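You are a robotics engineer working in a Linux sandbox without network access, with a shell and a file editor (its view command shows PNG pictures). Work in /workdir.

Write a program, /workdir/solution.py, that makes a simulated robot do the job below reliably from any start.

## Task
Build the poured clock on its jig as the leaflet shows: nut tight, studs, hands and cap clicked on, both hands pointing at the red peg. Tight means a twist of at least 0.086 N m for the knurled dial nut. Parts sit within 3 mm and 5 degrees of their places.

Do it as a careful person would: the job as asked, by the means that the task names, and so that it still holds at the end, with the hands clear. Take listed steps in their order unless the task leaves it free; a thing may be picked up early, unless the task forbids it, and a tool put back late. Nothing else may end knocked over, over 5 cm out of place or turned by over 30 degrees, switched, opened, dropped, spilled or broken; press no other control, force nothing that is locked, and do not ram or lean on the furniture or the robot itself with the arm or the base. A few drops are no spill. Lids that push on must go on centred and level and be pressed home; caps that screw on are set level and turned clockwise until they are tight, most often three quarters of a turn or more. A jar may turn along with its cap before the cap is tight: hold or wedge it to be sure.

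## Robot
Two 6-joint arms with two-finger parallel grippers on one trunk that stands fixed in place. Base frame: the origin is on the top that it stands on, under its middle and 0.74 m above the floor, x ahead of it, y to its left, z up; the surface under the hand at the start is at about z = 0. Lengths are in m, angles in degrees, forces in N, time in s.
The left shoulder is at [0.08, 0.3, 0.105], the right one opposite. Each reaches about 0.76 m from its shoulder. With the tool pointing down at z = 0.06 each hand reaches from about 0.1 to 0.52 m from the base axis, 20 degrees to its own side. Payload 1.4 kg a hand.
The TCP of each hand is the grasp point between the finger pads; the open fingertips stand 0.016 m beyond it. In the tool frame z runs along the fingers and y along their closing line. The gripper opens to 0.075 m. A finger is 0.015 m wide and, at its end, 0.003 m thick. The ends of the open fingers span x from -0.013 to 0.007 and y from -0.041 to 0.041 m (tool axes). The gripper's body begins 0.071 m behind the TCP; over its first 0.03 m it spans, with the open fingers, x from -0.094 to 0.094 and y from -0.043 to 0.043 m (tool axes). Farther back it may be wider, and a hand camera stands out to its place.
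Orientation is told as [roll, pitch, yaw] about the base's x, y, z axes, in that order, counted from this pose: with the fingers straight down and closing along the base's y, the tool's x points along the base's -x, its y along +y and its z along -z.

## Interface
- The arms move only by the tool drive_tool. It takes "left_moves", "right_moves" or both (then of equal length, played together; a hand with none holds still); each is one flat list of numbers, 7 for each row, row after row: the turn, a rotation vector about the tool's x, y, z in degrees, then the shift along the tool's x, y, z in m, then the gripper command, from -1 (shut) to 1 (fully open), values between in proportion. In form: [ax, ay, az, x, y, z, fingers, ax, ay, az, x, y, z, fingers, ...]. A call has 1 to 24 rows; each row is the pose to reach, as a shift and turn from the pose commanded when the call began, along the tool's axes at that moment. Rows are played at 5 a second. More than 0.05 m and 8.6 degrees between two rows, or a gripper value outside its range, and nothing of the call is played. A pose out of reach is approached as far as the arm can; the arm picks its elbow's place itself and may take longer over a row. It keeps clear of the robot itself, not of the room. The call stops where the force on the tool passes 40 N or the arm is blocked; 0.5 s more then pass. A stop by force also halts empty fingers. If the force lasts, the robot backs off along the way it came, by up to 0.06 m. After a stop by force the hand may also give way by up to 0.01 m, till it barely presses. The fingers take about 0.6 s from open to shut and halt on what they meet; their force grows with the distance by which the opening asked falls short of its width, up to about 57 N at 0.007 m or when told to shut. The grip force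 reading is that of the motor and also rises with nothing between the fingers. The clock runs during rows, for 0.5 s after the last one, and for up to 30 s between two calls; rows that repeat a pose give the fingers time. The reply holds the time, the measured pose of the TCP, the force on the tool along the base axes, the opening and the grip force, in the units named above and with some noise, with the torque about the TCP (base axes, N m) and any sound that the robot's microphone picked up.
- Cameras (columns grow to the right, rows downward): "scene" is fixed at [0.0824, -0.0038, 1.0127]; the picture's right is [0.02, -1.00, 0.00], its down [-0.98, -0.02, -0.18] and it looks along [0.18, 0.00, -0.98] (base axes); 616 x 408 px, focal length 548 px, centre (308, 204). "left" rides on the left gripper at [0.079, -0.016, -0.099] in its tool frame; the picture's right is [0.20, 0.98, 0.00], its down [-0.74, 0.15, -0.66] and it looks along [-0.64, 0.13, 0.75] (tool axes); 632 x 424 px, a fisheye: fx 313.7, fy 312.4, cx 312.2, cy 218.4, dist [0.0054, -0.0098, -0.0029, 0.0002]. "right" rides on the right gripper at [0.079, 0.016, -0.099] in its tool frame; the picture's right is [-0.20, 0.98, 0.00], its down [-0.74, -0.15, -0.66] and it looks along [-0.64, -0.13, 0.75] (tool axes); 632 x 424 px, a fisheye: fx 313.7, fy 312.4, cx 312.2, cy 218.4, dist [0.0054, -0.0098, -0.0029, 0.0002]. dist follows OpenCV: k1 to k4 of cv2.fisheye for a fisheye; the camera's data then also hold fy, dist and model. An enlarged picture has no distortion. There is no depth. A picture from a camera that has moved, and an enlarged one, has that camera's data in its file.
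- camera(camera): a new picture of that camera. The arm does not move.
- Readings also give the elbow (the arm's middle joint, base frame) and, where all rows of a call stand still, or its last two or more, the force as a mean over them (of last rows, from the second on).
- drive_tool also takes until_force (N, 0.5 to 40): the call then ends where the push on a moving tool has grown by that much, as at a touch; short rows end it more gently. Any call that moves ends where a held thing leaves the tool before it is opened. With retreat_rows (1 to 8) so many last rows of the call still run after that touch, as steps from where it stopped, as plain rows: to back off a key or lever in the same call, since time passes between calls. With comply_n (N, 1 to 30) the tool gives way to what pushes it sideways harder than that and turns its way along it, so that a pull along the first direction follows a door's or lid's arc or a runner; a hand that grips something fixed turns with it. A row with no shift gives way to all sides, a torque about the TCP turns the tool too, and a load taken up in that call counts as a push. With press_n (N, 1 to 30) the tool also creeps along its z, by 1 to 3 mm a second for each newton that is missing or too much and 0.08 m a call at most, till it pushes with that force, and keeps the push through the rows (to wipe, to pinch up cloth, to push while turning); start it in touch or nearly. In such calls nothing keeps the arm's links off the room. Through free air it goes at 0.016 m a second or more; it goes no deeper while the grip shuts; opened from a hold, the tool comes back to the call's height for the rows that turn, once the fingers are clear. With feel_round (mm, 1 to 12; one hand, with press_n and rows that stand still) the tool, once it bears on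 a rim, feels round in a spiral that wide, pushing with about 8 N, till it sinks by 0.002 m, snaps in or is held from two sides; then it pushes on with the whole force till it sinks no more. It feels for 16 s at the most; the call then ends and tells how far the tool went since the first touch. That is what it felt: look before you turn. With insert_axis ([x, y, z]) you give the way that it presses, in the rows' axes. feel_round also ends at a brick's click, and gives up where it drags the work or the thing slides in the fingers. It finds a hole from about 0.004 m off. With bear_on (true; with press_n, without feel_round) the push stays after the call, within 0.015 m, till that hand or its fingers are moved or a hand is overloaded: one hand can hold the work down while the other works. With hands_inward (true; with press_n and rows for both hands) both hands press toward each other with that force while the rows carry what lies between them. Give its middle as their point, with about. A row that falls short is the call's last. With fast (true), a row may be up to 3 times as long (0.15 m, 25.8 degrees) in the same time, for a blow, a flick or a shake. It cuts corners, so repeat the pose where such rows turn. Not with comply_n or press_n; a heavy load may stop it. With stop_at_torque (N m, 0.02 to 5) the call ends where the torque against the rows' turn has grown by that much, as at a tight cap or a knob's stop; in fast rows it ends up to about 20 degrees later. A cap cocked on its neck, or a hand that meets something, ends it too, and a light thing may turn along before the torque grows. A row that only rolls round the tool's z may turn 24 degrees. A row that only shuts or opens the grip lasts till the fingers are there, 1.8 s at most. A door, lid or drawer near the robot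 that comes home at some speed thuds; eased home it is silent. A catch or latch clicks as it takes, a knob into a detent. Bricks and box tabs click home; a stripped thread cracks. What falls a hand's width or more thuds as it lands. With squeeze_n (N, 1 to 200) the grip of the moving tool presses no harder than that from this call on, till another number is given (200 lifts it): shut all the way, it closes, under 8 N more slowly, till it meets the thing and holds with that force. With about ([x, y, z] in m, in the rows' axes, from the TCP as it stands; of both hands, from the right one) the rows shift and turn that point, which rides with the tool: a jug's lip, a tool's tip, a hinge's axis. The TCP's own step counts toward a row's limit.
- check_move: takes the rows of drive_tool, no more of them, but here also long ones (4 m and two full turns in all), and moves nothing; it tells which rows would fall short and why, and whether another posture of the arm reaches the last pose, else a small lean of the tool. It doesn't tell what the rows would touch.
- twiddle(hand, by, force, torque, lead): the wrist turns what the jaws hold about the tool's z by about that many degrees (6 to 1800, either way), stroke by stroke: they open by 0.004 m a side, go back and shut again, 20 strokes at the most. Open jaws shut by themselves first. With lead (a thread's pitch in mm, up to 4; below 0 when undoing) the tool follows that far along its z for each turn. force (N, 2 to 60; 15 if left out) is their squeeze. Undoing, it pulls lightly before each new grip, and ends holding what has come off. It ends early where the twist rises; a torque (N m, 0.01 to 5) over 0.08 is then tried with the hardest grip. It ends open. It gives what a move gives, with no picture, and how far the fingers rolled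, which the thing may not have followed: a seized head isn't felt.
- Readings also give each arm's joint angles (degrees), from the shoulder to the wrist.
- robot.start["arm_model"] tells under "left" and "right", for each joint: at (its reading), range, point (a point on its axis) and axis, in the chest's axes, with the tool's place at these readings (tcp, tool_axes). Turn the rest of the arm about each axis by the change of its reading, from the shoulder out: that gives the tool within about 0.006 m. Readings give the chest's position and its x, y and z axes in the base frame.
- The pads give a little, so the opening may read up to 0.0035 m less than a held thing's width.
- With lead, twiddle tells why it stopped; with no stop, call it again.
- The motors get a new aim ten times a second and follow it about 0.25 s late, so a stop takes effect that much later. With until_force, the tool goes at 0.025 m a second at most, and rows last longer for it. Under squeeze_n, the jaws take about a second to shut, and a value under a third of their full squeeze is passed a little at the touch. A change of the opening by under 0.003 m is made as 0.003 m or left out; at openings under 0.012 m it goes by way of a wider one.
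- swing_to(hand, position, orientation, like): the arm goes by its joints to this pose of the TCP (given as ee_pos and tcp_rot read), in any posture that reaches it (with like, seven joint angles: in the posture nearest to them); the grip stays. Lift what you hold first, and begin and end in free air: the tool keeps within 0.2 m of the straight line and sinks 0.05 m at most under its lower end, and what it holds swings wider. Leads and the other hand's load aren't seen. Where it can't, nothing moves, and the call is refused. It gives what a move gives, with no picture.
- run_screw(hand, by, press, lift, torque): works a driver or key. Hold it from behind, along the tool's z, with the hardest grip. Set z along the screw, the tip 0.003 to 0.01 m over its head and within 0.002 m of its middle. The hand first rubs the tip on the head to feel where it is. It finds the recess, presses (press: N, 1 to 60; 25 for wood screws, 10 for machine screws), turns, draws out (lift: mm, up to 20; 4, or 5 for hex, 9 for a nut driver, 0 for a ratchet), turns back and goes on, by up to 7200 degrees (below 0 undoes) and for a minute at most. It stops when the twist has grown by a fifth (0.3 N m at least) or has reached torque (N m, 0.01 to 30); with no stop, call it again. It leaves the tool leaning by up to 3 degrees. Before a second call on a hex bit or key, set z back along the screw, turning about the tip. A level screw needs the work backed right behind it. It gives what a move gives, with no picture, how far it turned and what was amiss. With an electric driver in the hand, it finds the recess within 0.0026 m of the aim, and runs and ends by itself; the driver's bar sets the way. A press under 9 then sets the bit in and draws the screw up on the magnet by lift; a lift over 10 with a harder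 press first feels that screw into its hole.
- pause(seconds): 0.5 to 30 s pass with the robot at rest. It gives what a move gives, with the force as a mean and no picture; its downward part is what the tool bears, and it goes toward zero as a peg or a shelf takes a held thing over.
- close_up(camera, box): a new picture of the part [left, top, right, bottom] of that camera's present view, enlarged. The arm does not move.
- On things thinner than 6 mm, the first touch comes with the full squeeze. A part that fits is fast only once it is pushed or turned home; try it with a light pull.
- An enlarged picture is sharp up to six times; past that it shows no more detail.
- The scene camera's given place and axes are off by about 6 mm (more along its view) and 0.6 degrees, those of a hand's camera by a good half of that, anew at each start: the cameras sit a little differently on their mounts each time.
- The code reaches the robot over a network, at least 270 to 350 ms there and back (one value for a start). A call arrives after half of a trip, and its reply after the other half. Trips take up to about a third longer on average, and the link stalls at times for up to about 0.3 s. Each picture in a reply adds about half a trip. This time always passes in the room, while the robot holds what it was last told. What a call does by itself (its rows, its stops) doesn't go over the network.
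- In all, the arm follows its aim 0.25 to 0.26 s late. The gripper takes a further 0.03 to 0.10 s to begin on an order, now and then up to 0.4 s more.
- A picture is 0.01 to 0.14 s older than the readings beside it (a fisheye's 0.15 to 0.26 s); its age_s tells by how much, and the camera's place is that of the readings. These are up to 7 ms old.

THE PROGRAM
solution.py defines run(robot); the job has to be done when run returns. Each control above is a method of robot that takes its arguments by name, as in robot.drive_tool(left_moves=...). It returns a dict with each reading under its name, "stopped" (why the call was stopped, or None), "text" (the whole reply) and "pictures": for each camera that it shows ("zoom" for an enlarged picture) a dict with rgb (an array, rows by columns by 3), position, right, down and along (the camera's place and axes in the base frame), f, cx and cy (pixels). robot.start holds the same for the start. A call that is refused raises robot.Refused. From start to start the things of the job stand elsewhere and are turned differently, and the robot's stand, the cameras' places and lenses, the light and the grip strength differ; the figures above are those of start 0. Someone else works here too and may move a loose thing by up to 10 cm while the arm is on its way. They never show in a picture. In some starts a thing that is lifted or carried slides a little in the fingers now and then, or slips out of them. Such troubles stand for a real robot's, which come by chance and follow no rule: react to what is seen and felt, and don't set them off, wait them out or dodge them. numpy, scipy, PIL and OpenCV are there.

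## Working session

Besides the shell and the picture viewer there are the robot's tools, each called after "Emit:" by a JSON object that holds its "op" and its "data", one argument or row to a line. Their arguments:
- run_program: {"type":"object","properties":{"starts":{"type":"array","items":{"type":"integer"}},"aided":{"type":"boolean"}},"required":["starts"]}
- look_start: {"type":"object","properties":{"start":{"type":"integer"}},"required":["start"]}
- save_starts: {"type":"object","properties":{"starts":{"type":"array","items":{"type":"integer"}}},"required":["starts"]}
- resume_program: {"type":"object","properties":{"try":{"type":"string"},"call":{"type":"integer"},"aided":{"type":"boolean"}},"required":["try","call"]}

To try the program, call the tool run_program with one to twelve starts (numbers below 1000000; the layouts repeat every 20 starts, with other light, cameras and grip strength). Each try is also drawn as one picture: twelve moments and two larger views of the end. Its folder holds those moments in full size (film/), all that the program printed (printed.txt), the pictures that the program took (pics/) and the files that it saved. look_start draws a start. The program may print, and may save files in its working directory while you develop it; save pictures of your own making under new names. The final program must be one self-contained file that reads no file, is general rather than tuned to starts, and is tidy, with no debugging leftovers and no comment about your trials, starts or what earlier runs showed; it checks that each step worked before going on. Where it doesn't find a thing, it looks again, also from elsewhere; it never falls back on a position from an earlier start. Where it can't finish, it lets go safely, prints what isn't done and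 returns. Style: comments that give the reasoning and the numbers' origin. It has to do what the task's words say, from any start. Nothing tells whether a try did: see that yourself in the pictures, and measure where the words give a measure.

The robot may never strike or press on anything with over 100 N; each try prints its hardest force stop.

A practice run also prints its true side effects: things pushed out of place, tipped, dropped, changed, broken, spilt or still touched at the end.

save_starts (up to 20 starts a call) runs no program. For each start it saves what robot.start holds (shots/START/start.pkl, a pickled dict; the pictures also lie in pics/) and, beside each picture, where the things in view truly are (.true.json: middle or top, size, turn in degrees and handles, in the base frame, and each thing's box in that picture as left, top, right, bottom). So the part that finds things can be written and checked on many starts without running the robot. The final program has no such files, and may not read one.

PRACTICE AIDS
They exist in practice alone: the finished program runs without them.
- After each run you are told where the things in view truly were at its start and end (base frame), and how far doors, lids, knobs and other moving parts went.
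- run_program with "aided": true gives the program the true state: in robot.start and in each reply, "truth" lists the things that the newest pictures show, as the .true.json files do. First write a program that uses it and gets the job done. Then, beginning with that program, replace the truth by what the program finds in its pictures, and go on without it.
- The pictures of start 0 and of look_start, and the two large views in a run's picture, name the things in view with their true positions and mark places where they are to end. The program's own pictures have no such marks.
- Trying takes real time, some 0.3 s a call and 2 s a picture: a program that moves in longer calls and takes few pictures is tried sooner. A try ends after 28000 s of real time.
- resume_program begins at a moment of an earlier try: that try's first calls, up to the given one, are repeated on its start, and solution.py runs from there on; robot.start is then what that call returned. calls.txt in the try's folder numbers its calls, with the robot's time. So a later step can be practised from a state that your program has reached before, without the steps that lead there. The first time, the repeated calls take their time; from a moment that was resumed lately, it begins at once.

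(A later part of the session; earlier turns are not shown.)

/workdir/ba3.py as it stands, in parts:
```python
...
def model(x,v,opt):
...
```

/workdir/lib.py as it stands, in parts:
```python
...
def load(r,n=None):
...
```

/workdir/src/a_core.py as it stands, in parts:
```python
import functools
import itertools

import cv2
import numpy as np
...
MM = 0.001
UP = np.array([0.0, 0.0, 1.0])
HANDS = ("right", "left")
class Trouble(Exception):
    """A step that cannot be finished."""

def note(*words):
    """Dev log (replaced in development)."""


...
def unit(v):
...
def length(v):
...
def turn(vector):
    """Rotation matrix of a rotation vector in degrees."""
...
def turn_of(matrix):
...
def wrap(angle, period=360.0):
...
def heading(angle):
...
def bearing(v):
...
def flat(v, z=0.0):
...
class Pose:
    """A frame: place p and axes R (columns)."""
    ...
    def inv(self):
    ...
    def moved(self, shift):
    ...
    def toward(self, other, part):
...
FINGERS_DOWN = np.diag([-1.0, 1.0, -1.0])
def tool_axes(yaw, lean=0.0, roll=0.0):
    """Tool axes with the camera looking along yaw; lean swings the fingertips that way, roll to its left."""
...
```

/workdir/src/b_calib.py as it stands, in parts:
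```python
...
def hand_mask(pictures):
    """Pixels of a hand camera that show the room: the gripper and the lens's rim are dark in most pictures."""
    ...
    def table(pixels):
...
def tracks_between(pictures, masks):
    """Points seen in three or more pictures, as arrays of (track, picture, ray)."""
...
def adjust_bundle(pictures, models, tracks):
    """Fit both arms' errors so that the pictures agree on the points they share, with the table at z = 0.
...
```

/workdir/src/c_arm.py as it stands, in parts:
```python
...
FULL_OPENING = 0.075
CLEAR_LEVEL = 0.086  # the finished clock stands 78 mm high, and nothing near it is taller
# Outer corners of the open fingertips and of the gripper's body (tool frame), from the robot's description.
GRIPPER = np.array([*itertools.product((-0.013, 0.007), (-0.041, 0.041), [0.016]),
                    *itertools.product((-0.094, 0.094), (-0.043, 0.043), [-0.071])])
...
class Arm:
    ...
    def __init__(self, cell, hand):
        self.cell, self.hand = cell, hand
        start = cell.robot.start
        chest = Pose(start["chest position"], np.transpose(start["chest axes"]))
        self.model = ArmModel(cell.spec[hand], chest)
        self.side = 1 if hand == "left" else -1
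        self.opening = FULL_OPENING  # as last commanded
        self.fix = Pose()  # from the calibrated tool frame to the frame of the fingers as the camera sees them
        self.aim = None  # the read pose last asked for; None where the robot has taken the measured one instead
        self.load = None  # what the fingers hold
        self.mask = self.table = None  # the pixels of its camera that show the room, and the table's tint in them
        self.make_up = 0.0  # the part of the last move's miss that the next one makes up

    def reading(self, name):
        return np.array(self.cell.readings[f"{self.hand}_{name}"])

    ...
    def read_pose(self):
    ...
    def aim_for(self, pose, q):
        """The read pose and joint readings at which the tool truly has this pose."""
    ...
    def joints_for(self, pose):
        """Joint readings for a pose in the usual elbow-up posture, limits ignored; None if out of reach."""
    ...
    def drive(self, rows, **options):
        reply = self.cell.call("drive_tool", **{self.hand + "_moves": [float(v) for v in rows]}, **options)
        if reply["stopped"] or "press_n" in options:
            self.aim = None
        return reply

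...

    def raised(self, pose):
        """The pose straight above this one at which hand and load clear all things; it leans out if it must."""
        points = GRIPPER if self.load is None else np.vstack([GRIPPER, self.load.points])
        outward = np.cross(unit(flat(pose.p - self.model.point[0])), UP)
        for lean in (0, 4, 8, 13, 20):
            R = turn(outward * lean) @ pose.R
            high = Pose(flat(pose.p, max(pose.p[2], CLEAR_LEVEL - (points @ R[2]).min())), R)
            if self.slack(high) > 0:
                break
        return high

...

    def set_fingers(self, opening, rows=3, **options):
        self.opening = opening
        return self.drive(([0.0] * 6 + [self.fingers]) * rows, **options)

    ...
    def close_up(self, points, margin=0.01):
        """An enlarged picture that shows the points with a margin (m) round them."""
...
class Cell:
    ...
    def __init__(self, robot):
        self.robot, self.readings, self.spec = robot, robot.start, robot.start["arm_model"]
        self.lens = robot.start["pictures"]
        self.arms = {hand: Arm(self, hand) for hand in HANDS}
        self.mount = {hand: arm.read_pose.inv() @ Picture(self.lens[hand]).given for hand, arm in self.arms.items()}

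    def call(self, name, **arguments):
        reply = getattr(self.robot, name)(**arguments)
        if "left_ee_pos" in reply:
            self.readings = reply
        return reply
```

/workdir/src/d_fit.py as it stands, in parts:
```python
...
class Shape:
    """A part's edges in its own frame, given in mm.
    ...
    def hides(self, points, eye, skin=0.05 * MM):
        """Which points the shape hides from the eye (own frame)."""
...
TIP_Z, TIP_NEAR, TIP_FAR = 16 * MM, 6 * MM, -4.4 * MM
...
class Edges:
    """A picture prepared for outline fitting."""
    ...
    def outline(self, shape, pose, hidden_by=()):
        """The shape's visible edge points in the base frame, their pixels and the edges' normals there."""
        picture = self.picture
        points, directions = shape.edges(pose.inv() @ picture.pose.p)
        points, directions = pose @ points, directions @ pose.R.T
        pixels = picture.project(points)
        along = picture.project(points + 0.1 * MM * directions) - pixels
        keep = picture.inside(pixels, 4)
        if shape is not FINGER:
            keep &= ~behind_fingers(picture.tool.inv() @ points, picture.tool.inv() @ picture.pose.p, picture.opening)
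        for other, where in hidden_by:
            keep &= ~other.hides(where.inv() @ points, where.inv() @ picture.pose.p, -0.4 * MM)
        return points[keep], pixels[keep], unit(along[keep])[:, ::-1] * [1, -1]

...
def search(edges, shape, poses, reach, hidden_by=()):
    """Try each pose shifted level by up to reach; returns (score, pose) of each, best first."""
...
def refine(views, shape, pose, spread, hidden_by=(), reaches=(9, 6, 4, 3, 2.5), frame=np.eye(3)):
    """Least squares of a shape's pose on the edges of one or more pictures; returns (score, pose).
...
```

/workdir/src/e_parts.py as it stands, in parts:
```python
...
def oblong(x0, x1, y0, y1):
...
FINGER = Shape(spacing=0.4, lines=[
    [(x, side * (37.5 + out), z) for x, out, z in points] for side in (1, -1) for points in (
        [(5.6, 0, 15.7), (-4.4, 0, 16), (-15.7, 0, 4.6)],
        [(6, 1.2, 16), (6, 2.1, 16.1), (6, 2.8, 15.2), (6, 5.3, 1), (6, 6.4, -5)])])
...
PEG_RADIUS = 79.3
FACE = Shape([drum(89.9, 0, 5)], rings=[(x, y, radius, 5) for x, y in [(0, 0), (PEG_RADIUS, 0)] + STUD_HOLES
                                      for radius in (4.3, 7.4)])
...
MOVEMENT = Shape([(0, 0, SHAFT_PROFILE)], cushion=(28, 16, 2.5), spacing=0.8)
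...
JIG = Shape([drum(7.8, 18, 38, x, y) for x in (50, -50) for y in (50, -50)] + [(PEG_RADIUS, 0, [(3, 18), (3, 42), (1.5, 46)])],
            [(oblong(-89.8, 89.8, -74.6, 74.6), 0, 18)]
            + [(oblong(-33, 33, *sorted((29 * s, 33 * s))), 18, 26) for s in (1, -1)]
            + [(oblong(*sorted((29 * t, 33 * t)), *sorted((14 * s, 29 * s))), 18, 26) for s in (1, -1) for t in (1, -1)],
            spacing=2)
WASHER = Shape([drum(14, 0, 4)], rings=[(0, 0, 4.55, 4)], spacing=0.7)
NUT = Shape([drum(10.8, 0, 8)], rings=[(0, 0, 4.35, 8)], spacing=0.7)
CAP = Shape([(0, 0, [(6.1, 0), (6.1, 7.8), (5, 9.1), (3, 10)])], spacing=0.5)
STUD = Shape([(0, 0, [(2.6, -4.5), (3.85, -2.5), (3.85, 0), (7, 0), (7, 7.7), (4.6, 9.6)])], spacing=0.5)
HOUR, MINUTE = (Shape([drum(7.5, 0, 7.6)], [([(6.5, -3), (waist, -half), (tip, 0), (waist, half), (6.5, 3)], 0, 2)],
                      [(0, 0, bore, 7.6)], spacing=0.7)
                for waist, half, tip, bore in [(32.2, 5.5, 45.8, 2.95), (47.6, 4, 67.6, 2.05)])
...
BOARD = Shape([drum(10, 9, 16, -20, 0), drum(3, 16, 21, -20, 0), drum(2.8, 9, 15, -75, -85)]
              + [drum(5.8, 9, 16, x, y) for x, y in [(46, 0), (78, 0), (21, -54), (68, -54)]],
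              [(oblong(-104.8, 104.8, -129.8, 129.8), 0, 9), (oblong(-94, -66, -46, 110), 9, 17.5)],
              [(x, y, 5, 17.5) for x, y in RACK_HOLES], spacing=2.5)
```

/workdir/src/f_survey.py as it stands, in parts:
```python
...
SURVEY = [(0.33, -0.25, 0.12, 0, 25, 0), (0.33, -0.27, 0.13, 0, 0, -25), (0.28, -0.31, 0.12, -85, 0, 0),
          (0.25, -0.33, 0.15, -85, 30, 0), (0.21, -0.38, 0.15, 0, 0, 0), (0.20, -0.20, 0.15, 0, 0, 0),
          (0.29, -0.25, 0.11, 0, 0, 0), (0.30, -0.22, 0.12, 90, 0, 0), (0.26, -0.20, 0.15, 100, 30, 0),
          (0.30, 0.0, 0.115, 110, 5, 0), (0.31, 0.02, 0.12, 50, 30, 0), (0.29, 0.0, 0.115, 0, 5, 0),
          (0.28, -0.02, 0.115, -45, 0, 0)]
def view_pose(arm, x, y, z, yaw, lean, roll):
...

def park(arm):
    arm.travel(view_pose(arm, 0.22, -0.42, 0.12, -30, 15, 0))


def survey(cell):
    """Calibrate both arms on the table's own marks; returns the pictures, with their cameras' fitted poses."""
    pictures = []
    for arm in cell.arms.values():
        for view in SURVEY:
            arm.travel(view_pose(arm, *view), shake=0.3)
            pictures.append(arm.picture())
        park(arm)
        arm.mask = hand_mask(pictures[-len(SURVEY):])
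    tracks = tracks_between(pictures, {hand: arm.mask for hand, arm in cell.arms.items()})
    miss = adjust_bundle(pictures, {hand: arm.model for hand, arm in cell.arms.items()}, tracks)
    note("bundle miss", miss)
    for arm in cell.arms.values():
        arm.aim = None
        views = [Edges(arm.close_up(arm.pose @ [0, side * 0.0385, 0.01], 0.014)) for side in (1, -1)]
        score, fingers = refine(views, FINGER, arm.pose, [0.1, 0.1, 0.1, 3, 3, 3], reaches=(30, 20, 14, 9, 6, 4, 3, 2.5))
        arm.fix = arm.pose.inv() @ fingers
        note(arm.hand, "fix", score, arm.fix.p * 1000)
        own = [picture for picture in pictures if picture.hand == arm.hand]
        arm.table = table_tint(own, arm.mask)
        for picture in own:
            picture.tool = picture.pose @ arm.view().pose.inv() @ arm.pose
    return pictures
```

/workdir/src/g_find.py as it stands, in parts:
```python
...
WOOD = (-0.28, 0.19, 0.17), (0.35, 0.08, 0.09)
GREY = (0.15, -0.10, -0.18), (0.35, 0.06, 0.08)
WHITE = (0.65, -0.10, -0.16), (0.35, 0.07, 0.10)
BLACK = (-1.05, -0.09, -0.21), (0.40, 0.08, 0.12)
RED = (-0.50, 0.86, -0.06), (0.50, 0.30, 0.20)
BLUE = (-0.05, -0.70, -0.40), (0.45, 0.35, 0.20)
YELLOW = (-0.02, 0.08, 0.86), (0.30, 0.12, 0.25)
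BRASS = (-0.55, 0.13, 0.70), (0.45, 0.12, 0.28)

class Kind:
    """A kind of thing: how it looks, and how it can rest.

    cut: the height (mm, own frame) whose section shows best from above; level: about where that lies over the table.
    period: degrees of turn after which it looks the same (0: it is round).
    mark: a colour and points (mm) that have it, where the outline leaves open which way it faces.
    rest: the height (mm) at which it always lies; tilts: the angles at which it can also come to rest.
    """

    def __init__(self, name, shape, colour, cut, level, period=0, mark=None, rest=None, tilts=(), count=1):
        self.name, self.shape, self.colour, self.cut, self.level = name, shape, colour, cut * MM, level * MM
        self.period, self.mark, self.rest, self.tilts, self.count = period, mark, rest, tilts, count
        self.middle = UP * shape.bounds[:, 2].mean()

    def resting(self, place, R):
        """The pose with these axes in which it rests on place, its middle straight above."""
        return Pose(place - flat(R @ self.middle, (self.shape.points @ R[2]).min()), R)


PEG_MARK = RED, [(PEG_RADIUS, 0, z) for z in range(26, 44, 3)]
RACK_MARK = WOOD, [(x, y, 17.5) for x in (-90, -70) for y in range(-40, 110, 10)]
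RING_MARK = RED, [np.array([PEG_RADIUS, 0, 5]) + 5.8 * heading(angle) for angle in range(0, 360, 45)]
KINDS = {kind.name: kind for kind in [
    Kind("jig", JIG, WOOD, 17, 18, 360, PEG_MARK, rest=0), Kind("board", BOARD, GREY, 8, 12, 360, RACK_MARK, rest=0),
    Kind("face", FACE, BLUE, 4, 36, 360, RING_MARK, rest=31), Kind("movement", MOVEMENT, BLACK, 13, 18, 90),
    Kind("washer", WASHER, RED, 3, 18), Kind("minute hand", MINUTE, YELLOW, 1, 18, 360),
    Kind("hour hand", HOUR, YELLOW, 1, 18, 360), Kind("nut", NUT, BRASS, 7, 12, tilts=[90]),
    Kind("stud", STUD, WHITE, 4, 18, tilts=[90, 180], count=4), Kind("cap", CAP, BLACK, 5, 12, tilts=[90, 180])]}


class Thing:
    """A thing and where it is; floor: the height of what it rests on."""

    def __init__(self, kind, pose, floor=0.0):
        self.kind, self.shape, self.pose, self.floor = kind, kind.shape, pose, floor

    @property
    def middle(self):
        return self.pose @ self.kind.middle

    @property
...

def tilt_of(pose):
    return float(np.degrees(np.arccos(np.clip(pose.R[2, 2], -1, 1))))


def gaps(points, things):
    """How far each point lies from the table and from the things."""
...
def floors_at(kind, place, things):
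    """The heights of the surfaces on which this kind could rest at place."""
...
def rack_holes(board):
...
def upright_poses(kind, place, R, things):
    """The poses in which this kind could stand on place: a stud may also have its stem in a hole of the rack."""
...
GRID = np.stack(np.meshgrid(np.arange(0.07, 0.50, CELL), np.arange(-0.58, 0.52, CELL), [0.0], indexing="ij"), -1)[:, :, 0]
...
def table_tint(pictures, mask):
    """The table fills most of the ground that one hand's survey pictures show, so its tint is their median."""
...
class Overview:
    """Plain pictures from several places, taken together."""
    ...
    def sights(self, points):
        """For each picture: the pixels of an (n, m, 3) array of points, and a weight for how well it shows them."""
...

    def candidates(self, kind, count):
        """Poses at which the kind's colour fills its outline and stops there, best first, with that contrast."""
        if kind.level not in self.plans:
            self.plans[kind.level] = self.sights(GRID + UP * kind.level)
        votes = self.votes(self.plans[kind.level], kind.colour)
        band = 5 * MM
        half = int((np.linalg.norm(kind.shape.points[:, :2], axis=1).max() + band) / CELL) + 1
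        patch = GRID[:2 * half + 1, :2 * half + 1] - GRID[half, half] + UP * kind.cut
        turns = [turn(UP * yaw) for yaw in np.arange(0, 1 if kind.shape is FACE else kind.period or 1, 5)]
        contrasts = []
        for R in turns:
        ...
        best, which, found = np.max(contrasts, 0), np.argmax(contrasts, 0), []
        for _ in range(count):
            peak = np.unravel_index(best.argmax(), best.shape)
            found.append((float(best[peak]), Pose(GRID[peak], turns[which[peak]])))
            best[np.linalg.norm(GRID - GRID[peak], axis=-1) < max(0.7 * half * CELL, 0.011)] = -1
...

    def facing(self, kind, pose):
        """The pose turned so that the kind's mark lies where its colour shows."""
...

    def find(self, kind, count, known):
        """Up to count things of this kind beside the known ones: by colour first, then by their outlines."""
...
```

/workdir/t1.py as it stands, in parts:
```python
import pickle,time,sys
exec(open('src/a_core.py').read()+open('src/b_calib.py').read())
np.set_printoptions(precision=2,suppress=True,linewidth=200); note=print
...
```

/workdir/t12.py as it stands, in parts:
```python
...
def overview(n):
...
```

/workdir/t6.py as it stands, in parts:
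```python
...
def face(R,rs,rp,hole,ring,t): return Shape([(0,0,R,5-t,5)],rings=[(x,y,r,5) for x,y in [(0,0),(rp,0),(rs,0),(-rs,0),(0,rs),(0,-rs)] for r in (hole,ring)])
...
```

```bash
cd /workdir && python3 - <<'EOF'
s=open('src/a_core.py').read()
s=s.replace("import itertools\n","import itertools\nimport re\n",1)
s=s.replace('''def note(*words):''','''class Lost(Trouble):
    """A thing is not where it should be, or has left the fingers."""


def note(*words):''')
open('src/a_core.py','w').write(s)

s=open('src/c_arm.py').read()
a=s.index('    def raised(self'); b=s.index('    def set_fingers')
s=s[:a]+'''    def outward(self, point):
        """From the arm's upright axis to a point, level."""
        return flat(point - self.model.point[0])

    def raised(self, pose):
        """The pose over this one at which hand and load clear all things; it leans out if the joints need that."""
        points = GRIPPER if self.load is None else np.vstack([GRIPPER, self.load.held @ self.load.shape.points])
        away = self.outward(pose.p)
        place, options = pose.p + unit(away) * max(TURNING_RADIUS - length(away), 0), []
        for lean in (0, 4, 8, 13, 20, 28, 36):
            R = turn(np.cross(unit(away), UP) * lean) @ pose.R
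            options.append(Pose(flat(place, max(pose.p[2], CLEAR_LEVEL - (points @ R[2]).min())), R))
            if self.slack(options[-1]) > 0.5:
                return options[-1]
        return max(options, key=self.slack)

    def route(self, target):
        """Poses that lead up, across and down to the target, turning the way round that the wrist allows."""
        first, last = self.raised(self.pose), self.raised(target)
        q = self.joints_for(last)
        expected = 0.0 if q is None else self.side * (q - self.q) @ [-1, 0, 0, 0, 0, 1]
        change = last.R @ first.R.T
        twist = expected + wrap(bearing([change[0, 0] + change[1, 1], change[1, 0] - change[0, 1]]) - expected)
        untwisted = Pose(last.p, turn(-twist * UP) @ last.R)
        across = []
        for part in np.linspace(0, 1, int(abs(twist) / 35 + length(last.p - first.p) / 0.15) + 2)[1:-1]:
            between = first.toward(untwisted, part)
            across.append(self.raised(Pose(between.p, turn(part * twist * UP) @ between.R)))
        # Among the parts the hand goes straight up and down, as the raised poses may lie farther out.
        up, down = (pose.moved(UP * max(0.055 - pose.p[2], 0)) for pose in (self.pose, target))
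        return [up, first, *across, last, down, target]

    def can_reach(self, pose):
        """Ask the robot, which also knows its own body, about a pose and the places 25 mm over and 5 mm inside it."""
        poses = self.route(pose.moved(UP * 0.025)) + [pose, pose.moved(-5 * MM * unit(self.outward(pose.p)))]
        q, rows = self.q, []
        for waypoint in poses:
            aim, found = self.aim_for(waypoint, q)
            q, step = q if found is None else found, self.read_pose.inv() @ aim
            rows += [*turn_of(step.R), *step.p, self.fingers]
        text = self.cell.call("check_move", **{self.hand + "_moves": [float(v) for v in rows]})["text"]
        short = re.search(r"fall short: ([^(]*)", text)
        return short is None or max(map(int, re.findall(r"\\d+", short.group(1)))) <= len(poses) - 3

    def travel(self, target, opening=None, shake=0.0):
        """Go to the target over the top of all things; the fingers take their new opening once they are up."""
        for _ in range(3):
            route = self.route(target)
            if opening not in (None, self.opening) and self.pose.p[2] < route[1].p[2] - 0.01:
                self.go(*route[:2])
                route = route[2:]
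            self.go(*route, opening=opening, shake=shake)
            if length(target.p - self.pose.p) < 8 * MM:
                return
        raise Trouble(f"the {self.hand} arm does not get to its place")

'''+s[b:]
s=s.replace('''            self.aim = None
        return reply

    def go(''','''            self.aim = None
        if self.load is not None and self.width < self.load.kind.width - 5 * MM:
            name, self.load, self.aim = self.load.kind.name, None, None
            raise Lost(f"the {name} is not in the fingers")
        return reply

    def go(''')
s=s.replace('''if reply["stopped"] or "press_n" in options:''','''if reply["stopped"]:''')
s=s.replace('''# Outer corners''','''TURNING_RADIUS = 0.2  # nearer to the arm's upright axis, a turning hand's camera meets the shoulder
# Outer corners''')
s=s.replace('''        self.lens = robot.start["pictures"]
''','''        self.lens, self.snaps = robot.start["pictures"], 0
''').replace('''            self.readings = reply
''','''            self.readings = reply
        self.snaps += bool(re.search(r"heard:.*(snap|click)", reply["text"]))
''')
open('src/c_arm.py','w').write(s)

s=open('src/d_fit.py').read()
s=s.replace('''        for other, where in hidden_by:
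            keep &= ~other.hides(where.inv() @ points, where.inv() @ picture.pose.p, -0.4 * MM)
''','''        nearer = points + MM * unit(picture.pose.p - points)  # so that a surface does not hide what rests on it
        for other in hidden_by:
            keep &= ~other.shape.hides(other.pose.inv() @ nearer, other.pose.inv() @ picture.pose.p, -0.3 * MM)
''')
s+='''

def fit(edges, shape, poses, reach, spread, hidden_by=()):
    """The best (score, pose) of a shape in one picture, starting from rough poses that are good to reach."""
    rough = search(edges, shape, poses, reach, hidden_by)[:5]
    fits = [refine([edges], shape, pose, spread, hidden_by) for _, pose in rough]
    return max(fits, key=lambda entry: entry[0], default=(0.0, poses[0]))
'''
open('src/d_fit.py','w').write(s)

s=open('src/f_survey.py').read()
a=s.index('def park(arm)')
s=s[:a]+'''def park(arm):
    arm.travel(view_pose(arm, 0.22, -0.42, 0.12, -30, 15, 0), FULL_OPENING)


def tour(cell):
    """Pictures of the whole table, by one arm after the other."""
    pictures = []
    for arm in sorted(cell.arms.values(), key=lambda arm: abs(arm.pose.p[1])):
        for view in SURVEY:
            arm.travel(view_pose(arm, *view), FULL_OPENING, shake=0.3)
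            pictures.append(arm.picture())
        park(arm)
    return pictures


def calibrate(cell, pictures):
    """Calibrate both arms on the table's own marks, and put the pictures' cameras where they truly were."""
    own = {hand: [picture for picture in pictures if picture.hand == hand] for hand in HANDS}
    tracks = tracks_between(pictures, masks := {hand: hand_mask(own[hand]) for hand in HANDS})
    miss = adjust_bundle(pictures, {hand: arm.model for hand, arm in cell.arms.items()}, tracks)
    note("bundle miss", miss)
    for hand, arm in cell.arms.items():
        arm.aim, arm.mask, arm.table = None, masks[hand], table_tint(own[hand], masks[hand])
        views = [Edges(arm.close_up(arm.pose @ [0, side * 0.0385, 0.01], 0.014)) for side in (1, -1)]
        score, fingers = refine(views, FINGER, arm.pose, [0.1, 0.1, 0.1, 3, 3, 3], reaches=(30, 20, 14, 9, 6, 4, 3, 2.5))
        arm.fix = arm.pose.inv() @ fingers
        note(hand, "fix", score, arm.fix.p * 1000)
        for picture in own[hand]:
            picture.tool = picture.pose @ arm.view().pose.inv() @ arm.pose
'''
open('src/f_survey.py','w').write(s)

s=open('src/g_find.py').read()
a=s.index('class Kind:'); b=s.index('def tilt_of')
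s=s[:a]+'''class Kind:
    """A kind of thing: how it looks, how it can rest and how it is held (mm, degrees, N).

    cut: the height in its own frame whose section shows best from above; level: about where that lies over the table.
    hold: its width between the pads, the fingertips' height over its underside, and the squeeze.
    period: the turn after which it looks the same (0: it is round).
    mark: a colour and points that have it, where the outline leaves open which way it faces.
    rest: the height at which it always lies; tilts: the angles at which it can also come to rest.
    """

    def __init__(self, name, shape, colour, cut, level, hold=(0, 0, 0), period=0, mark=None, rest=None, tilts=(), count=1):
        self.name, self.shape, self.colour, self.cut, self.level = name, shape, colour, cut * MM, level * MM
        self.width, self.tips, self.squeeze = hold[0] * MM, hold[1] * MM, hold[2]
        self.period, self.mark, self.rest, self.tilts, self.count = period, mark, rest, tilts, count
        self.middle = UP * shape.bounds[:, 2].mean()

    def resting(self, place, R):
        """The pose with these axes in which it rests on place, its middle straight above."""
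        return Pose(place - flat(R @ self.middle, (self.shape.points @ R[2]).min()), R)


PEG_MARK = RED, [(PEG_RADIUS, 0, z) for z in range(26, 44, 3)]
RACK_MARK = WOOD, [(x, y, 17.5) for x in (-90, -70) for y in range(-40, 110, 10)]
RING_MARK = RED, [np.array([PEG_RADIUS, 0, 5]) + 5.8 * heading(angle) for angle in range(0, 360, 45)]
# The washer is rubber and is squeezed lightly; what gets pressed home is held hard, so that it does not slide.
KINDS = {kind.name: kind for kind in [
    Kind("jig", JIG, WOOD, 17, 18, period=360, mark=PEG_MARK, rest=0),
    Kind("board", BOARD, GREY, 8, 12, period=360, mark=RACK_MARK, rest=0),
    Kind("face", FACE, BLUE, 4, 36, (25.5, 2.2, 35), period=360, mark=RING_MARK, rest=31),
    Kind("movement", MOVEMENT, BLACK, 13, 18, (56, 4, 30), period=90),
    Kind("washer", WASHER, RED, 3, 18, (28, 0.4, 10)),
    Kind("minute hand", MINUTE, YELLOW, 1, 18, (15, 2.5, 45), period=360),
    Kind("hour hand", HOUR, YELLOW, 1, 18, (15, 2.5, 45), period=360),
    Kind("nut", NUT, BRASS, 7, 12, (21.6, 2, 30), tilts=[90]),
    Kind("stud", STUD, WHITE, 4, 18, (14, 1.5, 45), tilts=[90, 180], count=4),
    Kind("cap", CAP, BLACK, 5, 12, (12.2, 2, 45), tilts=[90, 180])]}


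class Thing:
    """A thing and where it is."""

    def __init__(self, kind, pose, floor=0.0, shape=None):
        self.kind, self.shape, self.pose = kind, shape or kind.shape, pose
        self.floor = floor  # the height of what it rests on
        self.held = None  # its pose in the tool frame while it is held

    @property
    def middle(self):
        return self.pose @ self.kind.middle


'''+s[b:]
a=s.index('    def find(self')
s=s[:a]+'''    def outlined(self, kind, rough, floors):
        """The score and the thing that fit the five best pictures, given a rough pose and what it may rest on."""
        weights = np.ravel([weight for _, weight in self.sights(rough.p[None, None])])
        views = [self.edges[i] for i in np.argsort(-weights)[:5] if weights[i] > 0]
        heights = floors_at(kind, rough.p, floors)
        guesses = [(pose, z) for z in heights for pose in upright_poses(kind, flat(rough.p, z), rough.R, floors)]
        slant = 4 * (kind.shape is MOVEMENT)  # it is wide enough to lean on the board's edge, by about 9 degrees
        if slant and len(heights) > 1:
            guesses += [(kind.resting(flat(rough.p, heights[0]), turn(9 * heading(way)) @ rough.R), heights[0])
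                        for way in range(0, 360, 45)]
        spread = [slant, slant, 5 * bool(kind.period), 5, 5, 0.3 + slant]
        score, pose, z = max(((*refine(views, kind.shape, pose, spread), z) for pose, z in guesses), key=lambda f: f[0])
        if tilt_of(pose) < 3:
            pose = Pose(pose.p, turn(UP * bearing(pose.R[:, 0])))
            pose = pose.moved(UP * (min((guess.p[2] for guess, _ in guesses), key=lambda h: abs(h - pose.p[2])) - pose.p[2]))
        return score, Thing(kind, pose, z)

    def find(self, kind, known, levels):
        """Things of this kind beside the known ones, likeliest first: by colour, then by their outlines."""
        found = []
        for level in levels:
            for contrast, rough in self.candidates(kind, level):
                rough = rough if kind.mark is None else self.facing(kind, rough)
                score, thing = self.outlined(kind, rough, [other for other in known if other.kind.rest is not None])
                found.append((score + contrast, thing))
        things = []
        for score, thing in sorted(found, key=lambda entry: -entry[0]):
            alike = [other for other in known + things if other.kind.colour is kind.colour]
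            if score > 0.35 and gaps(thing.pose @ (UP * kind.cut), alike) > MM:
                things.append(thing)
                note("  seen", kind.name, score, thing.pose.p * 1000, bearing(thing.pose.R[:, 0]), tilt_of(thing.pose))
        return things
'''
s=s.replace('''    def candidates(self, kind, count):''','''    def candidates(self, kind, level):''').replace('''        if kind.level not in self.plans:
            self.plans[kind.level] = self.sights(GRID + UP * kind.level)
        votes = self.votes(self.plans[kind.level], kind.colour)''','''        if level not in self.plans:
            self.plans[level] = self.sights(GRID + UP * level)
        votes = self.votes(self.plans[level], kind.colour)''').replace("for _ in range(count):\n            peak","for _ in range(kind.count + 3):\n            peak").replace("Pose(GRID[peak], turns","Pose(GRID[peak] + UP * level, turns")
open('src/g_find.py','w').write(s)
EOF
cat > src/h_bench.py <<'EOF'


# ---------------------------------------------------------------- choosing a grip

YAWS = range(-180, 180, 15)
TIP_CORNERS = np.array([[TIP_NEAR, 0, TIP_Z], [TIP_FAR, 0, TIP_Z]])
# For turning a part over: the point of the pads that takes it, and the middle of the round side that they take.
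PAD, WAIST = TIP_CORNERS.mean(0) - 2.7 * MM * UP, 3.9 * MM * UP
LET_GO = 8 * MM  # how much wider than a part the fingers open to leave it


@functools.lru_cache(None)
def hand_points(opening):
    """Points on the fingers, and 4 mm under the gripper's body (tool frame)."""
    points = [(x, side * (opening / 2 + out), TIP_Z - up)
              for up in np.array([0, 2, 4, 7, 10, 14, 18, 24, 32, 42, 55]) * MM
              for x in np.linspace(TIP_FAR - 0.8 * up, TIP_NEAR, 4 + int(up / 0.008))
              for out in (0, 2.8 * MM + 0.17 * up) for side in (1, -1)]
    return np.array(points + list(itertools.product(np.linspace(-0.094, 0.094, 17), np.linspace(-0.043, 0.043, 9), [-0.067])))


def tips_at(point, yaw, lean):
    """The tool pose whose fingertips cross the upright through point, with their lower corner level with it."""
    R = tool_axes(yaw, lean)
    near, far = TIP_CORNERS @ R.T
    crossing = far + (near - far) * (0.5 + 0.43 * np.sin(np.radians(lean)))
    return Pose(point - flat(crossing, min(near[2], far[2])), R)


def off_floor(pose, floor):
    """The tool pose, raised as far as the fingertips need to clear a floor."""
    return pose.moved(UP * max(floor + 1.2 * MM - (pose @ TIP_CORNERS)[:, 2].min(), 0))


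def upright_grips(thing):
    """(cost, tool pose, opening) of the grips in which an upright thing can be mounted.

    A lean of 16 degrees suits the arms' reach best. The fingers keep off a hand's blade if they can.
    """
    kind = thing.kind
    if thing.shape is FACE:
        yield from face_grips(thing)
        return
    own_yaw = bearing(thing.pose.R[:, 0])
    for yaw, lean in itertools.product(range(0, 360, 90) if kind.period == 90 else YAWS, (16, 8, 24, 0, 32, -12)):
        cost = abs(lean - 16) / 6 + 2 * (kind.period == 360 and abs(wrap(yaw, 180)) > 50)
        for extra, gap in ((0, 12 * MM), (3, 7 * MM)):
            yield cost + extra, thing.pose @ tips_at(UP * kind.tips, yaw - own_yaw * (not kind.period), lean), kind.width + gap


def face_grips(face):
    """The face is far wider than the jaws. One fingertip's corner goes into a stud hole, the other takes the rim."""
    lean, opening, depth = 35, 31 * MM, 5 * MM - face.kind.tips
    slope = np.tan(np.radians(lean))
    for hole, side in itertools.product(range(0, 360, 90), (90, -90)):
        R = tool_axes(hole + side, lean)
        # The corner is shifted so that the part of it that dips under the surface lies in the middle of the hole.
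        corner = (heading(hole) * (0.062 + opening / 2) + UP * face.kind.tips
                  - heading(hole + side) * depth * (1 / slope - slope) / 2)
        yield 0, face.pose @ Pose(corner - R @ TIP_CORNERS[0], R), opening


def pad_grips(thing, yaws, leans):
    """(cost, tool pose, opening) of grips that take a thing round its waist, however it rests."""
    for yaw, lean, (cost, gap) in itertools.product(yaws, leans, ((0, 12 * MM), (3, 7 * MM))):
        R = tool_axes(yaw, lean)
        yield cost, off_floor(Pose(thing.pose @ WAIST - R @ PAD, R), thing.floor), thing.kind.width + gap


def turning_grips(thing):
    """Grips from which leaning the hand the other way turns the thing toward upright."""
    if tilt_of(thing.pose) > 135:
        return pad_grips(thing, YAWS, (40, 36, 32, -32, -36, -40))
    top = bearing(thing.pose.R[:, 2])
    return [*pad_grips(thing, [top], range(-40, -20, 4)), *pad_grips(thing, [top + 180], range(24, 44, 4))]


class Planner:
    """Rates the poses of one arm among the things as they stand now."""

    def __init__(self, arm, things):
        self.arm, self.things, self.costs, self.reachable = arm, things, {}, {}

    @staticmethod
    def key(pose):
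        return (*np.round(pose.p / (2 * MM)), *np.round(pose.R[:, :2].ravel() * 30))

    def cost(self, pose, opening):
        """0 with 4 mm of room and 10 degrees to every joint's limit, more with less, infinite without."""
        key = (*self.key(pose), opening)
        if key not in self.costs:
            self.costs[key] = np.inf
            slack = min(self.arm.slack(pose), self.arm.slack(pose.moved(UP * 0.025)))
            if slack > 1:
                points = pose @ hand_points(opening)
                # The fingertips are meant to be near their floor, so the room is taken a little higher.
                touching, room = gaps(np.array([points, points + 4 * MM * UP]), self.things).min(1)
                twist = wrap(bearing(np.cross(pose.R[:, 1], UP)) - bearing(self.arm.outward(pose.p)))
                if touching > 0 and room > 0.8 * MM:
                    self.costs[key] = 2 * max(4 - room / MM, 0) + 0.3 * max(10 - slack, 0) + abs(twist) / 90
        return self.costs[key]

    def can_reach(self, pose):
        key = self.key(pose)
        if key not in self.reachable:
            self.reachable[key] = self.arm.can_reach(pose)
        return self.reachable[key]

    def plan(self, thing, grips, goals):
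        """The cheapest (grip, opening, goal) that is clear at both ends, or None.

        goals gives (cost, pose of the thing) for each way that the thing may be held.
        """
        plans = []
        for extra, grip, opening in grips:
            cost, held = extra + self.cost(grip, opening), grip.inv() @ thing.pose
            for more, goal in goals(held) if cost < np.inf else ():
                end = goal @ held.inv()
                plans.append((cost + more + self.cost(end, thing.kind.width + LET_GO), grip, opening, goal, end))
        for cost, grip, opening, goal, end in sorted(plans, key=lambda plan: plan[0]):
            if cost < np.inf and self.can_reach(grip) and self.can_reach(end):
                note("plan", thing.kind.name, cost, grip, opening * 1000, end)
                return grip, opening, goal
        return None


# ---------------------------------------------------------------- the things on the table

SEEN = 0.3  # an outline's score from which a thing counts as seen; chance gives up to 0.2


class Bench:
    """Keeps track of the things, and finds, turns and takes the loose ones."""

    def __init__(self, cell):
        self.cell = cell
        self.fixed = []  # the jig, the board and what is mounted
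        self.loose = {}  # by name: the sightings, likeliest first
        self.keep_out = []
        pictures = tour(cell)
        calibrate(cell, pictures)
        self.sort_out(pictures)

    def mounted(self, name):
        return [thing for thing in self.fixed if thing.kind.name == name]

    def others(self, thing=None):
        """All things but this one, without the unlikely sightings."""
        likely = [other for name, seen in self.loose.items() for other in seen[:KINDS[name].count - len(self.mounted(name))]]
        return [other for other in self.fixed + likely if other is not thing]

    def hiding(self, thing):
        return [other for other in self.others(thing) if other.kind.name != "board" or thing.floor > 0]

    def sort_out(self, pictures):
        """Find all that is not mounted yet."""
        overview, self.loose = Overview(pictures, self.cell.arms), {}
        for name, kind in KINDS.items():
            if len(self.mounted(name)) < kind.count:
                # What has slipped from the fingers may lie on the mounted face.
                levels = [kind.level] + [0.048] * len(self.mounted("face"))
                self.loose[name] = overview.find(kind, self.others(), levels)
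            if name in ("jig", "board") and self.loose.get(name):
                self.fixed.append(self.loose.pop(name)[0])
        for board in self.mounted("board"):
            # Past the board's far edge stand the leaflet and other things that the outlines do not cover.
            edge = (board.pose @ BOARD.points)[:, 0].max() / MM + 25
            self.keep_out = [Thing(None, Pose(), shape=Shape(blocks=[(oblong(edge, 900, -900, 900), 0, 75)], spacing=500))]

    def look_round(self):
        self.sort_out(tour(self.cell))

    def the(self, name):
        """The jig, the board or a part that is mounted."""
        if not self.mounted(name):
            self.look_round()
        if not self.mounted(name):
            raise Trouble(f"the {name} is nowhere to be seen")
        return self.mounted(name)[0]

    def planner(self, arm, thing):
        return Planner(arm, self.others(thing) + self.keep_out)

    def use(self, hand):
        """This arm, with the other one out of its way."""
        other = self.cell.arms["left" if hand == "right" else "right"]
        if other.side * other.pose.p[1] < 0.35:
            park(other)
        return self.cell.arms[hand]

    # ------------------------------------------------------------ looking

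    def look(self, arm, things, margin):
        """A close-up of as much of the things as lies near the hand."""
        points = np.vstack([thing.pose @ thing.shape.points for thing in things])
        distance = np.linalg.norm(points - arm.pose.p, axis=1)
        return Edges(arm.close_up(points[distance < max(0.085, np.percentile(distance, 20))], margin + 2 * MM))

    def spot(self, arm, thing, reach, poses=None):
        """Measure a resting thing anew; it is lost if it is not within reach."""
        aslant = thing.shape is MOVEMENT and tilt_of(thing.pose) > 1
        yaw = 10 if poses else 3 if thing.kind.period or tilt_of(thing.pose) > 1 else 0
        spread = [2 * aslant, 2 * aslant, yaw, 3, 3, 1.0 * aslant]
        score, pose = fit(self.look(arm, [thing], reach), thing.shape, poses or [thing.pose], reach, spread, self.hiding(thing))
        note("spot", thing.kind.name, score, pose.p * 1000, tilt_of(pose), (pose.p - thing.pose.p) * 1000)
        if score < SEEN:
            raise Lost(f"the {thing.kind.name} is not where it was seen")
        thing.pose = pose

    def examine(self, arm, thing):
        """Go and see in a close-up whether a sighting is true, and how the thing rests."""
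        kind, planner = thing.kind, self.planner(arm, thing)
        over = flat(thing.middle, (thing.pose @ thing.shape.points)[:, 2].max() + 0.015)
        views = [(abs(lean - 8) / 6 + planner.cost(pose := tips_at(over, yaw, lean), 0.05), pose)
                 for yaw in YAWS for lean in (8, 20, 32, -8, -20)]
        view = next((pose for cost, pose in sorted(views, key=lambda v: v[0]) if cost < np.inf and arm.can_reach(pose)), None)
        if view is None:
            raise Lost(f"the {kind.name} is out of reach")
        arm.travel(view, FULL_OPENING if kind.width > 0.025 else 0.05)
        place, poses = flat(thing.middle, thing.floor), None
        if kind.tilts:
            poses = upright_poses(kind, place, np.eye(3), self.fixed)
            poses += [kind.resting(place, tool_axes(yaw) @ FINGERS_DOWN @ turn([0, tilt, 0]))
                      for tilt in kind.tilts for yaw in (YAWS if tilt == 90 else [0])]
        self.spot(arm, thing, 10 * MM, poses)

    def locate(self, name):
        """The arm for a thing of this name, and the thing as it rests now; looks round again if none is seen."""
        for _ in range(3):
            for thing in list(self.loose[name]):
                arm = self.use("left" if thing.pose.p[1] > 0.14 or name == "face" else "right")
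                try:
                    self.examine(arm, thing)
                    return arm, thing
                except Lost:
                    self.loose[name].remove(thing)
            self.look_round()
        raise Trouble(f"the {name} is nowhere to be seen")

    def check_hold(self, arm, edges=None, hidden_by=()):
        """Measure how the load sits in the fingers. If it slides at all, it mostly slides down."""
        thing = arm.load
        thing.pose = arm.pose @ thing.held
        edges = edges or self.look(arm, [thing], 4 * MM)
        score, pose = refine([edges], thing.shape, thing.pose, [1.5, 1.5, 1, 0.7, 0.7, 0.4], hidden_by)
        note("hold", thing.kind.name, score, (pose.p - thing.pose.p) * 1000, turn_of(pose.R @ thing.pose.R.T))
        thing.pose, thing.held = pose, arm.pose.inv() @ pose

    # ------------------------------------------------------------ taking and leaving

    def take(self, arm, thing, grip, opening):
        """Grip the thing, looking at it again on the way down, and lift it."""
        kind, local = thing.kind, thing.pose.inv() @ grip
        hover = 8 * MM + min((thing.pose @ thing.shape.points)[:, 2].max() - (grip @ TIP_CORNERS)[:, 2].min(), 0.014)
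        arm.travel(grip.moved(UP * hover), opening, shake=0.3)
        self.spot(arm, thing, 5 * MM)
        arm.go((thing.pose @ local).moved(UP * (hover - 3 * MM)), shake=0.3)
        arm.go((thing.pose @ local).moved(-UP * 0.5 * MM), stride=2 * MM, touch=True, shake=0.3)
        self.spot(arm, thing, 2.5 * MM)
        miss = (thing.pose @ local).p - arm.pose.p
        note("miss", miss * 1000)
        if abs(miss[2]) > 2.5 * MM:
            raise Lost(f"the fingers do not get down to the {kind.name}")
        if length(miss[:2]) > 1.5 * MM:
            arm.go(thing.pose @ local, touch=True, shake=0.3)
        arm.set_fingers(0, 7, squeeze_n=kind.squeeze)
        note("width", arm.width * 1000)
        if not -5 * MM < arm.width - kind.width < 4 * MM:
            arm.set_fingers(opening, 4)
            raise Lost(f"the fingers have missed the {kind.name}")
        # The jaws centre what they close on.
        thing.held = arm.pose.inv() @ thing.pose
        thing.held.p[1] = local.inv().p[1]
        self.loose[kind.name].remove(thing)
        arm.load = thing
        arm.go(arm.pose.moved(UP * 0.014), stride=3.5 * MM)
        self.check_hold(arm)

    def release(self, arm):
        """Stop pressing, open the fingers a little and rise off the thing."""
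        thing = arm.load
        arm.go(arm.pose, touch=True)
        thing.pose, arm.load = arm.pose @ thing.held, None
        arm.set_fingers(0.031 if thing.shape is FACE else thing.kind.width + LET_GO, 4)
        arm.go(arm.pose.moved(UP * 0.022), stride=6 * MM)

    def clear_places(self, arm, thing):
        """The places nearest to a thing that are level and bare all round it, at a handy distance from the arm."""
        places, things = GRID[::20, ::20].reshape(-1, 3), self.others(thing) + self.keep_out
        places = [p for p in places if 0.19 < length(arm.outward(p)) < 0.33 and p[0] > 0.12 and -0.48 < p[1] * -arm.side < 0.02]
        size = np.linalg.norm(thing.shape.points[:, :2], axis=1).max() + 0.016
        around, found = np.array([heading(angle) * size * part for angle in YAWS for part in (0.3, 0.65, 1)]), []
        for place in sorted(places, key=lambda p: length(p - thing.pose.p)):
            for z in (0, BOARD.blocks[0][2]):
                if gaps(flat(place, z + MM) + around, things).min() > 0 > gaps(flat(place, z - MM) + around, things).max():
                    found.append(flat(place, z))
        return found[:10]

    def resting_goals(self, arm, thing, tilt, planner):
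        """For Planner.plan: poses in which to set a thing down, so that it settles at this tilt.

        A stud stands safely only in the rack. Anything that is still to be turned needs room for the next grip.
        """
        kind = thing.kind
        holes = [hole for hole in rack_holes(self.the("board")) if gaps(hole + 4 * MM * UP, self.others(thing)) > 2 * MM]
        in_rack = kind.shape is STUD and tilt == 0
        places = holes if in_rack else self.clear_places(arm, thing)

        @functools.lru_cache(None)
        def next_cost(index, top):
            lying = Thing(kind, kind.resting(places[index], turn(UP * top) @ turn([0, 90, 0])), places[index][2])
            return min([20] + [planner.cost(grip, opening) for _, grip, opening in turning_grips(lying)
                               if 35 < 180 - tilt_of(grip) < 37])

        def goals(held):
            misses = {lean: abs(tilt_of(Pose(R=tool_axes(0, lean)) @ held) - tilt) for lean in range(-48, 49, 4)}
            for lean, yaw in itertools.product(sorted(misses, key=misses.get)[:5], YAWS):
                R = tool_axes(yaw, lean) @ held.R
                for index, place in enumerate(places if misses[lean] < 27 else ()):
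                    goal = kind.resting(place, R)
                    if in_rack:  # the stem in the hole, and the head's lower edge on the rack
                        goal = Pose(place + flat(2.5 * MM * R[:, 2], 7 * MM * length(R[:2, 2])), R)
                    later = next_cost(index, round(bearing(R[:, 2]) / 15) * 15) if tilt == 90 else 0
                    yield misses[lean] / 2 + later, off_floor(goal @ held.inv(), place[2]) @ held
        return goals

    def set_down(self, arm, goal):
        """Leave the load at a resting goal; it becomes the first sighting of its kind."""
        thing = arm.load
        end = Pose(goal.p, goal.R @ self.planned.inv().R) if False else None
EOF
```

```text
(no output)
```

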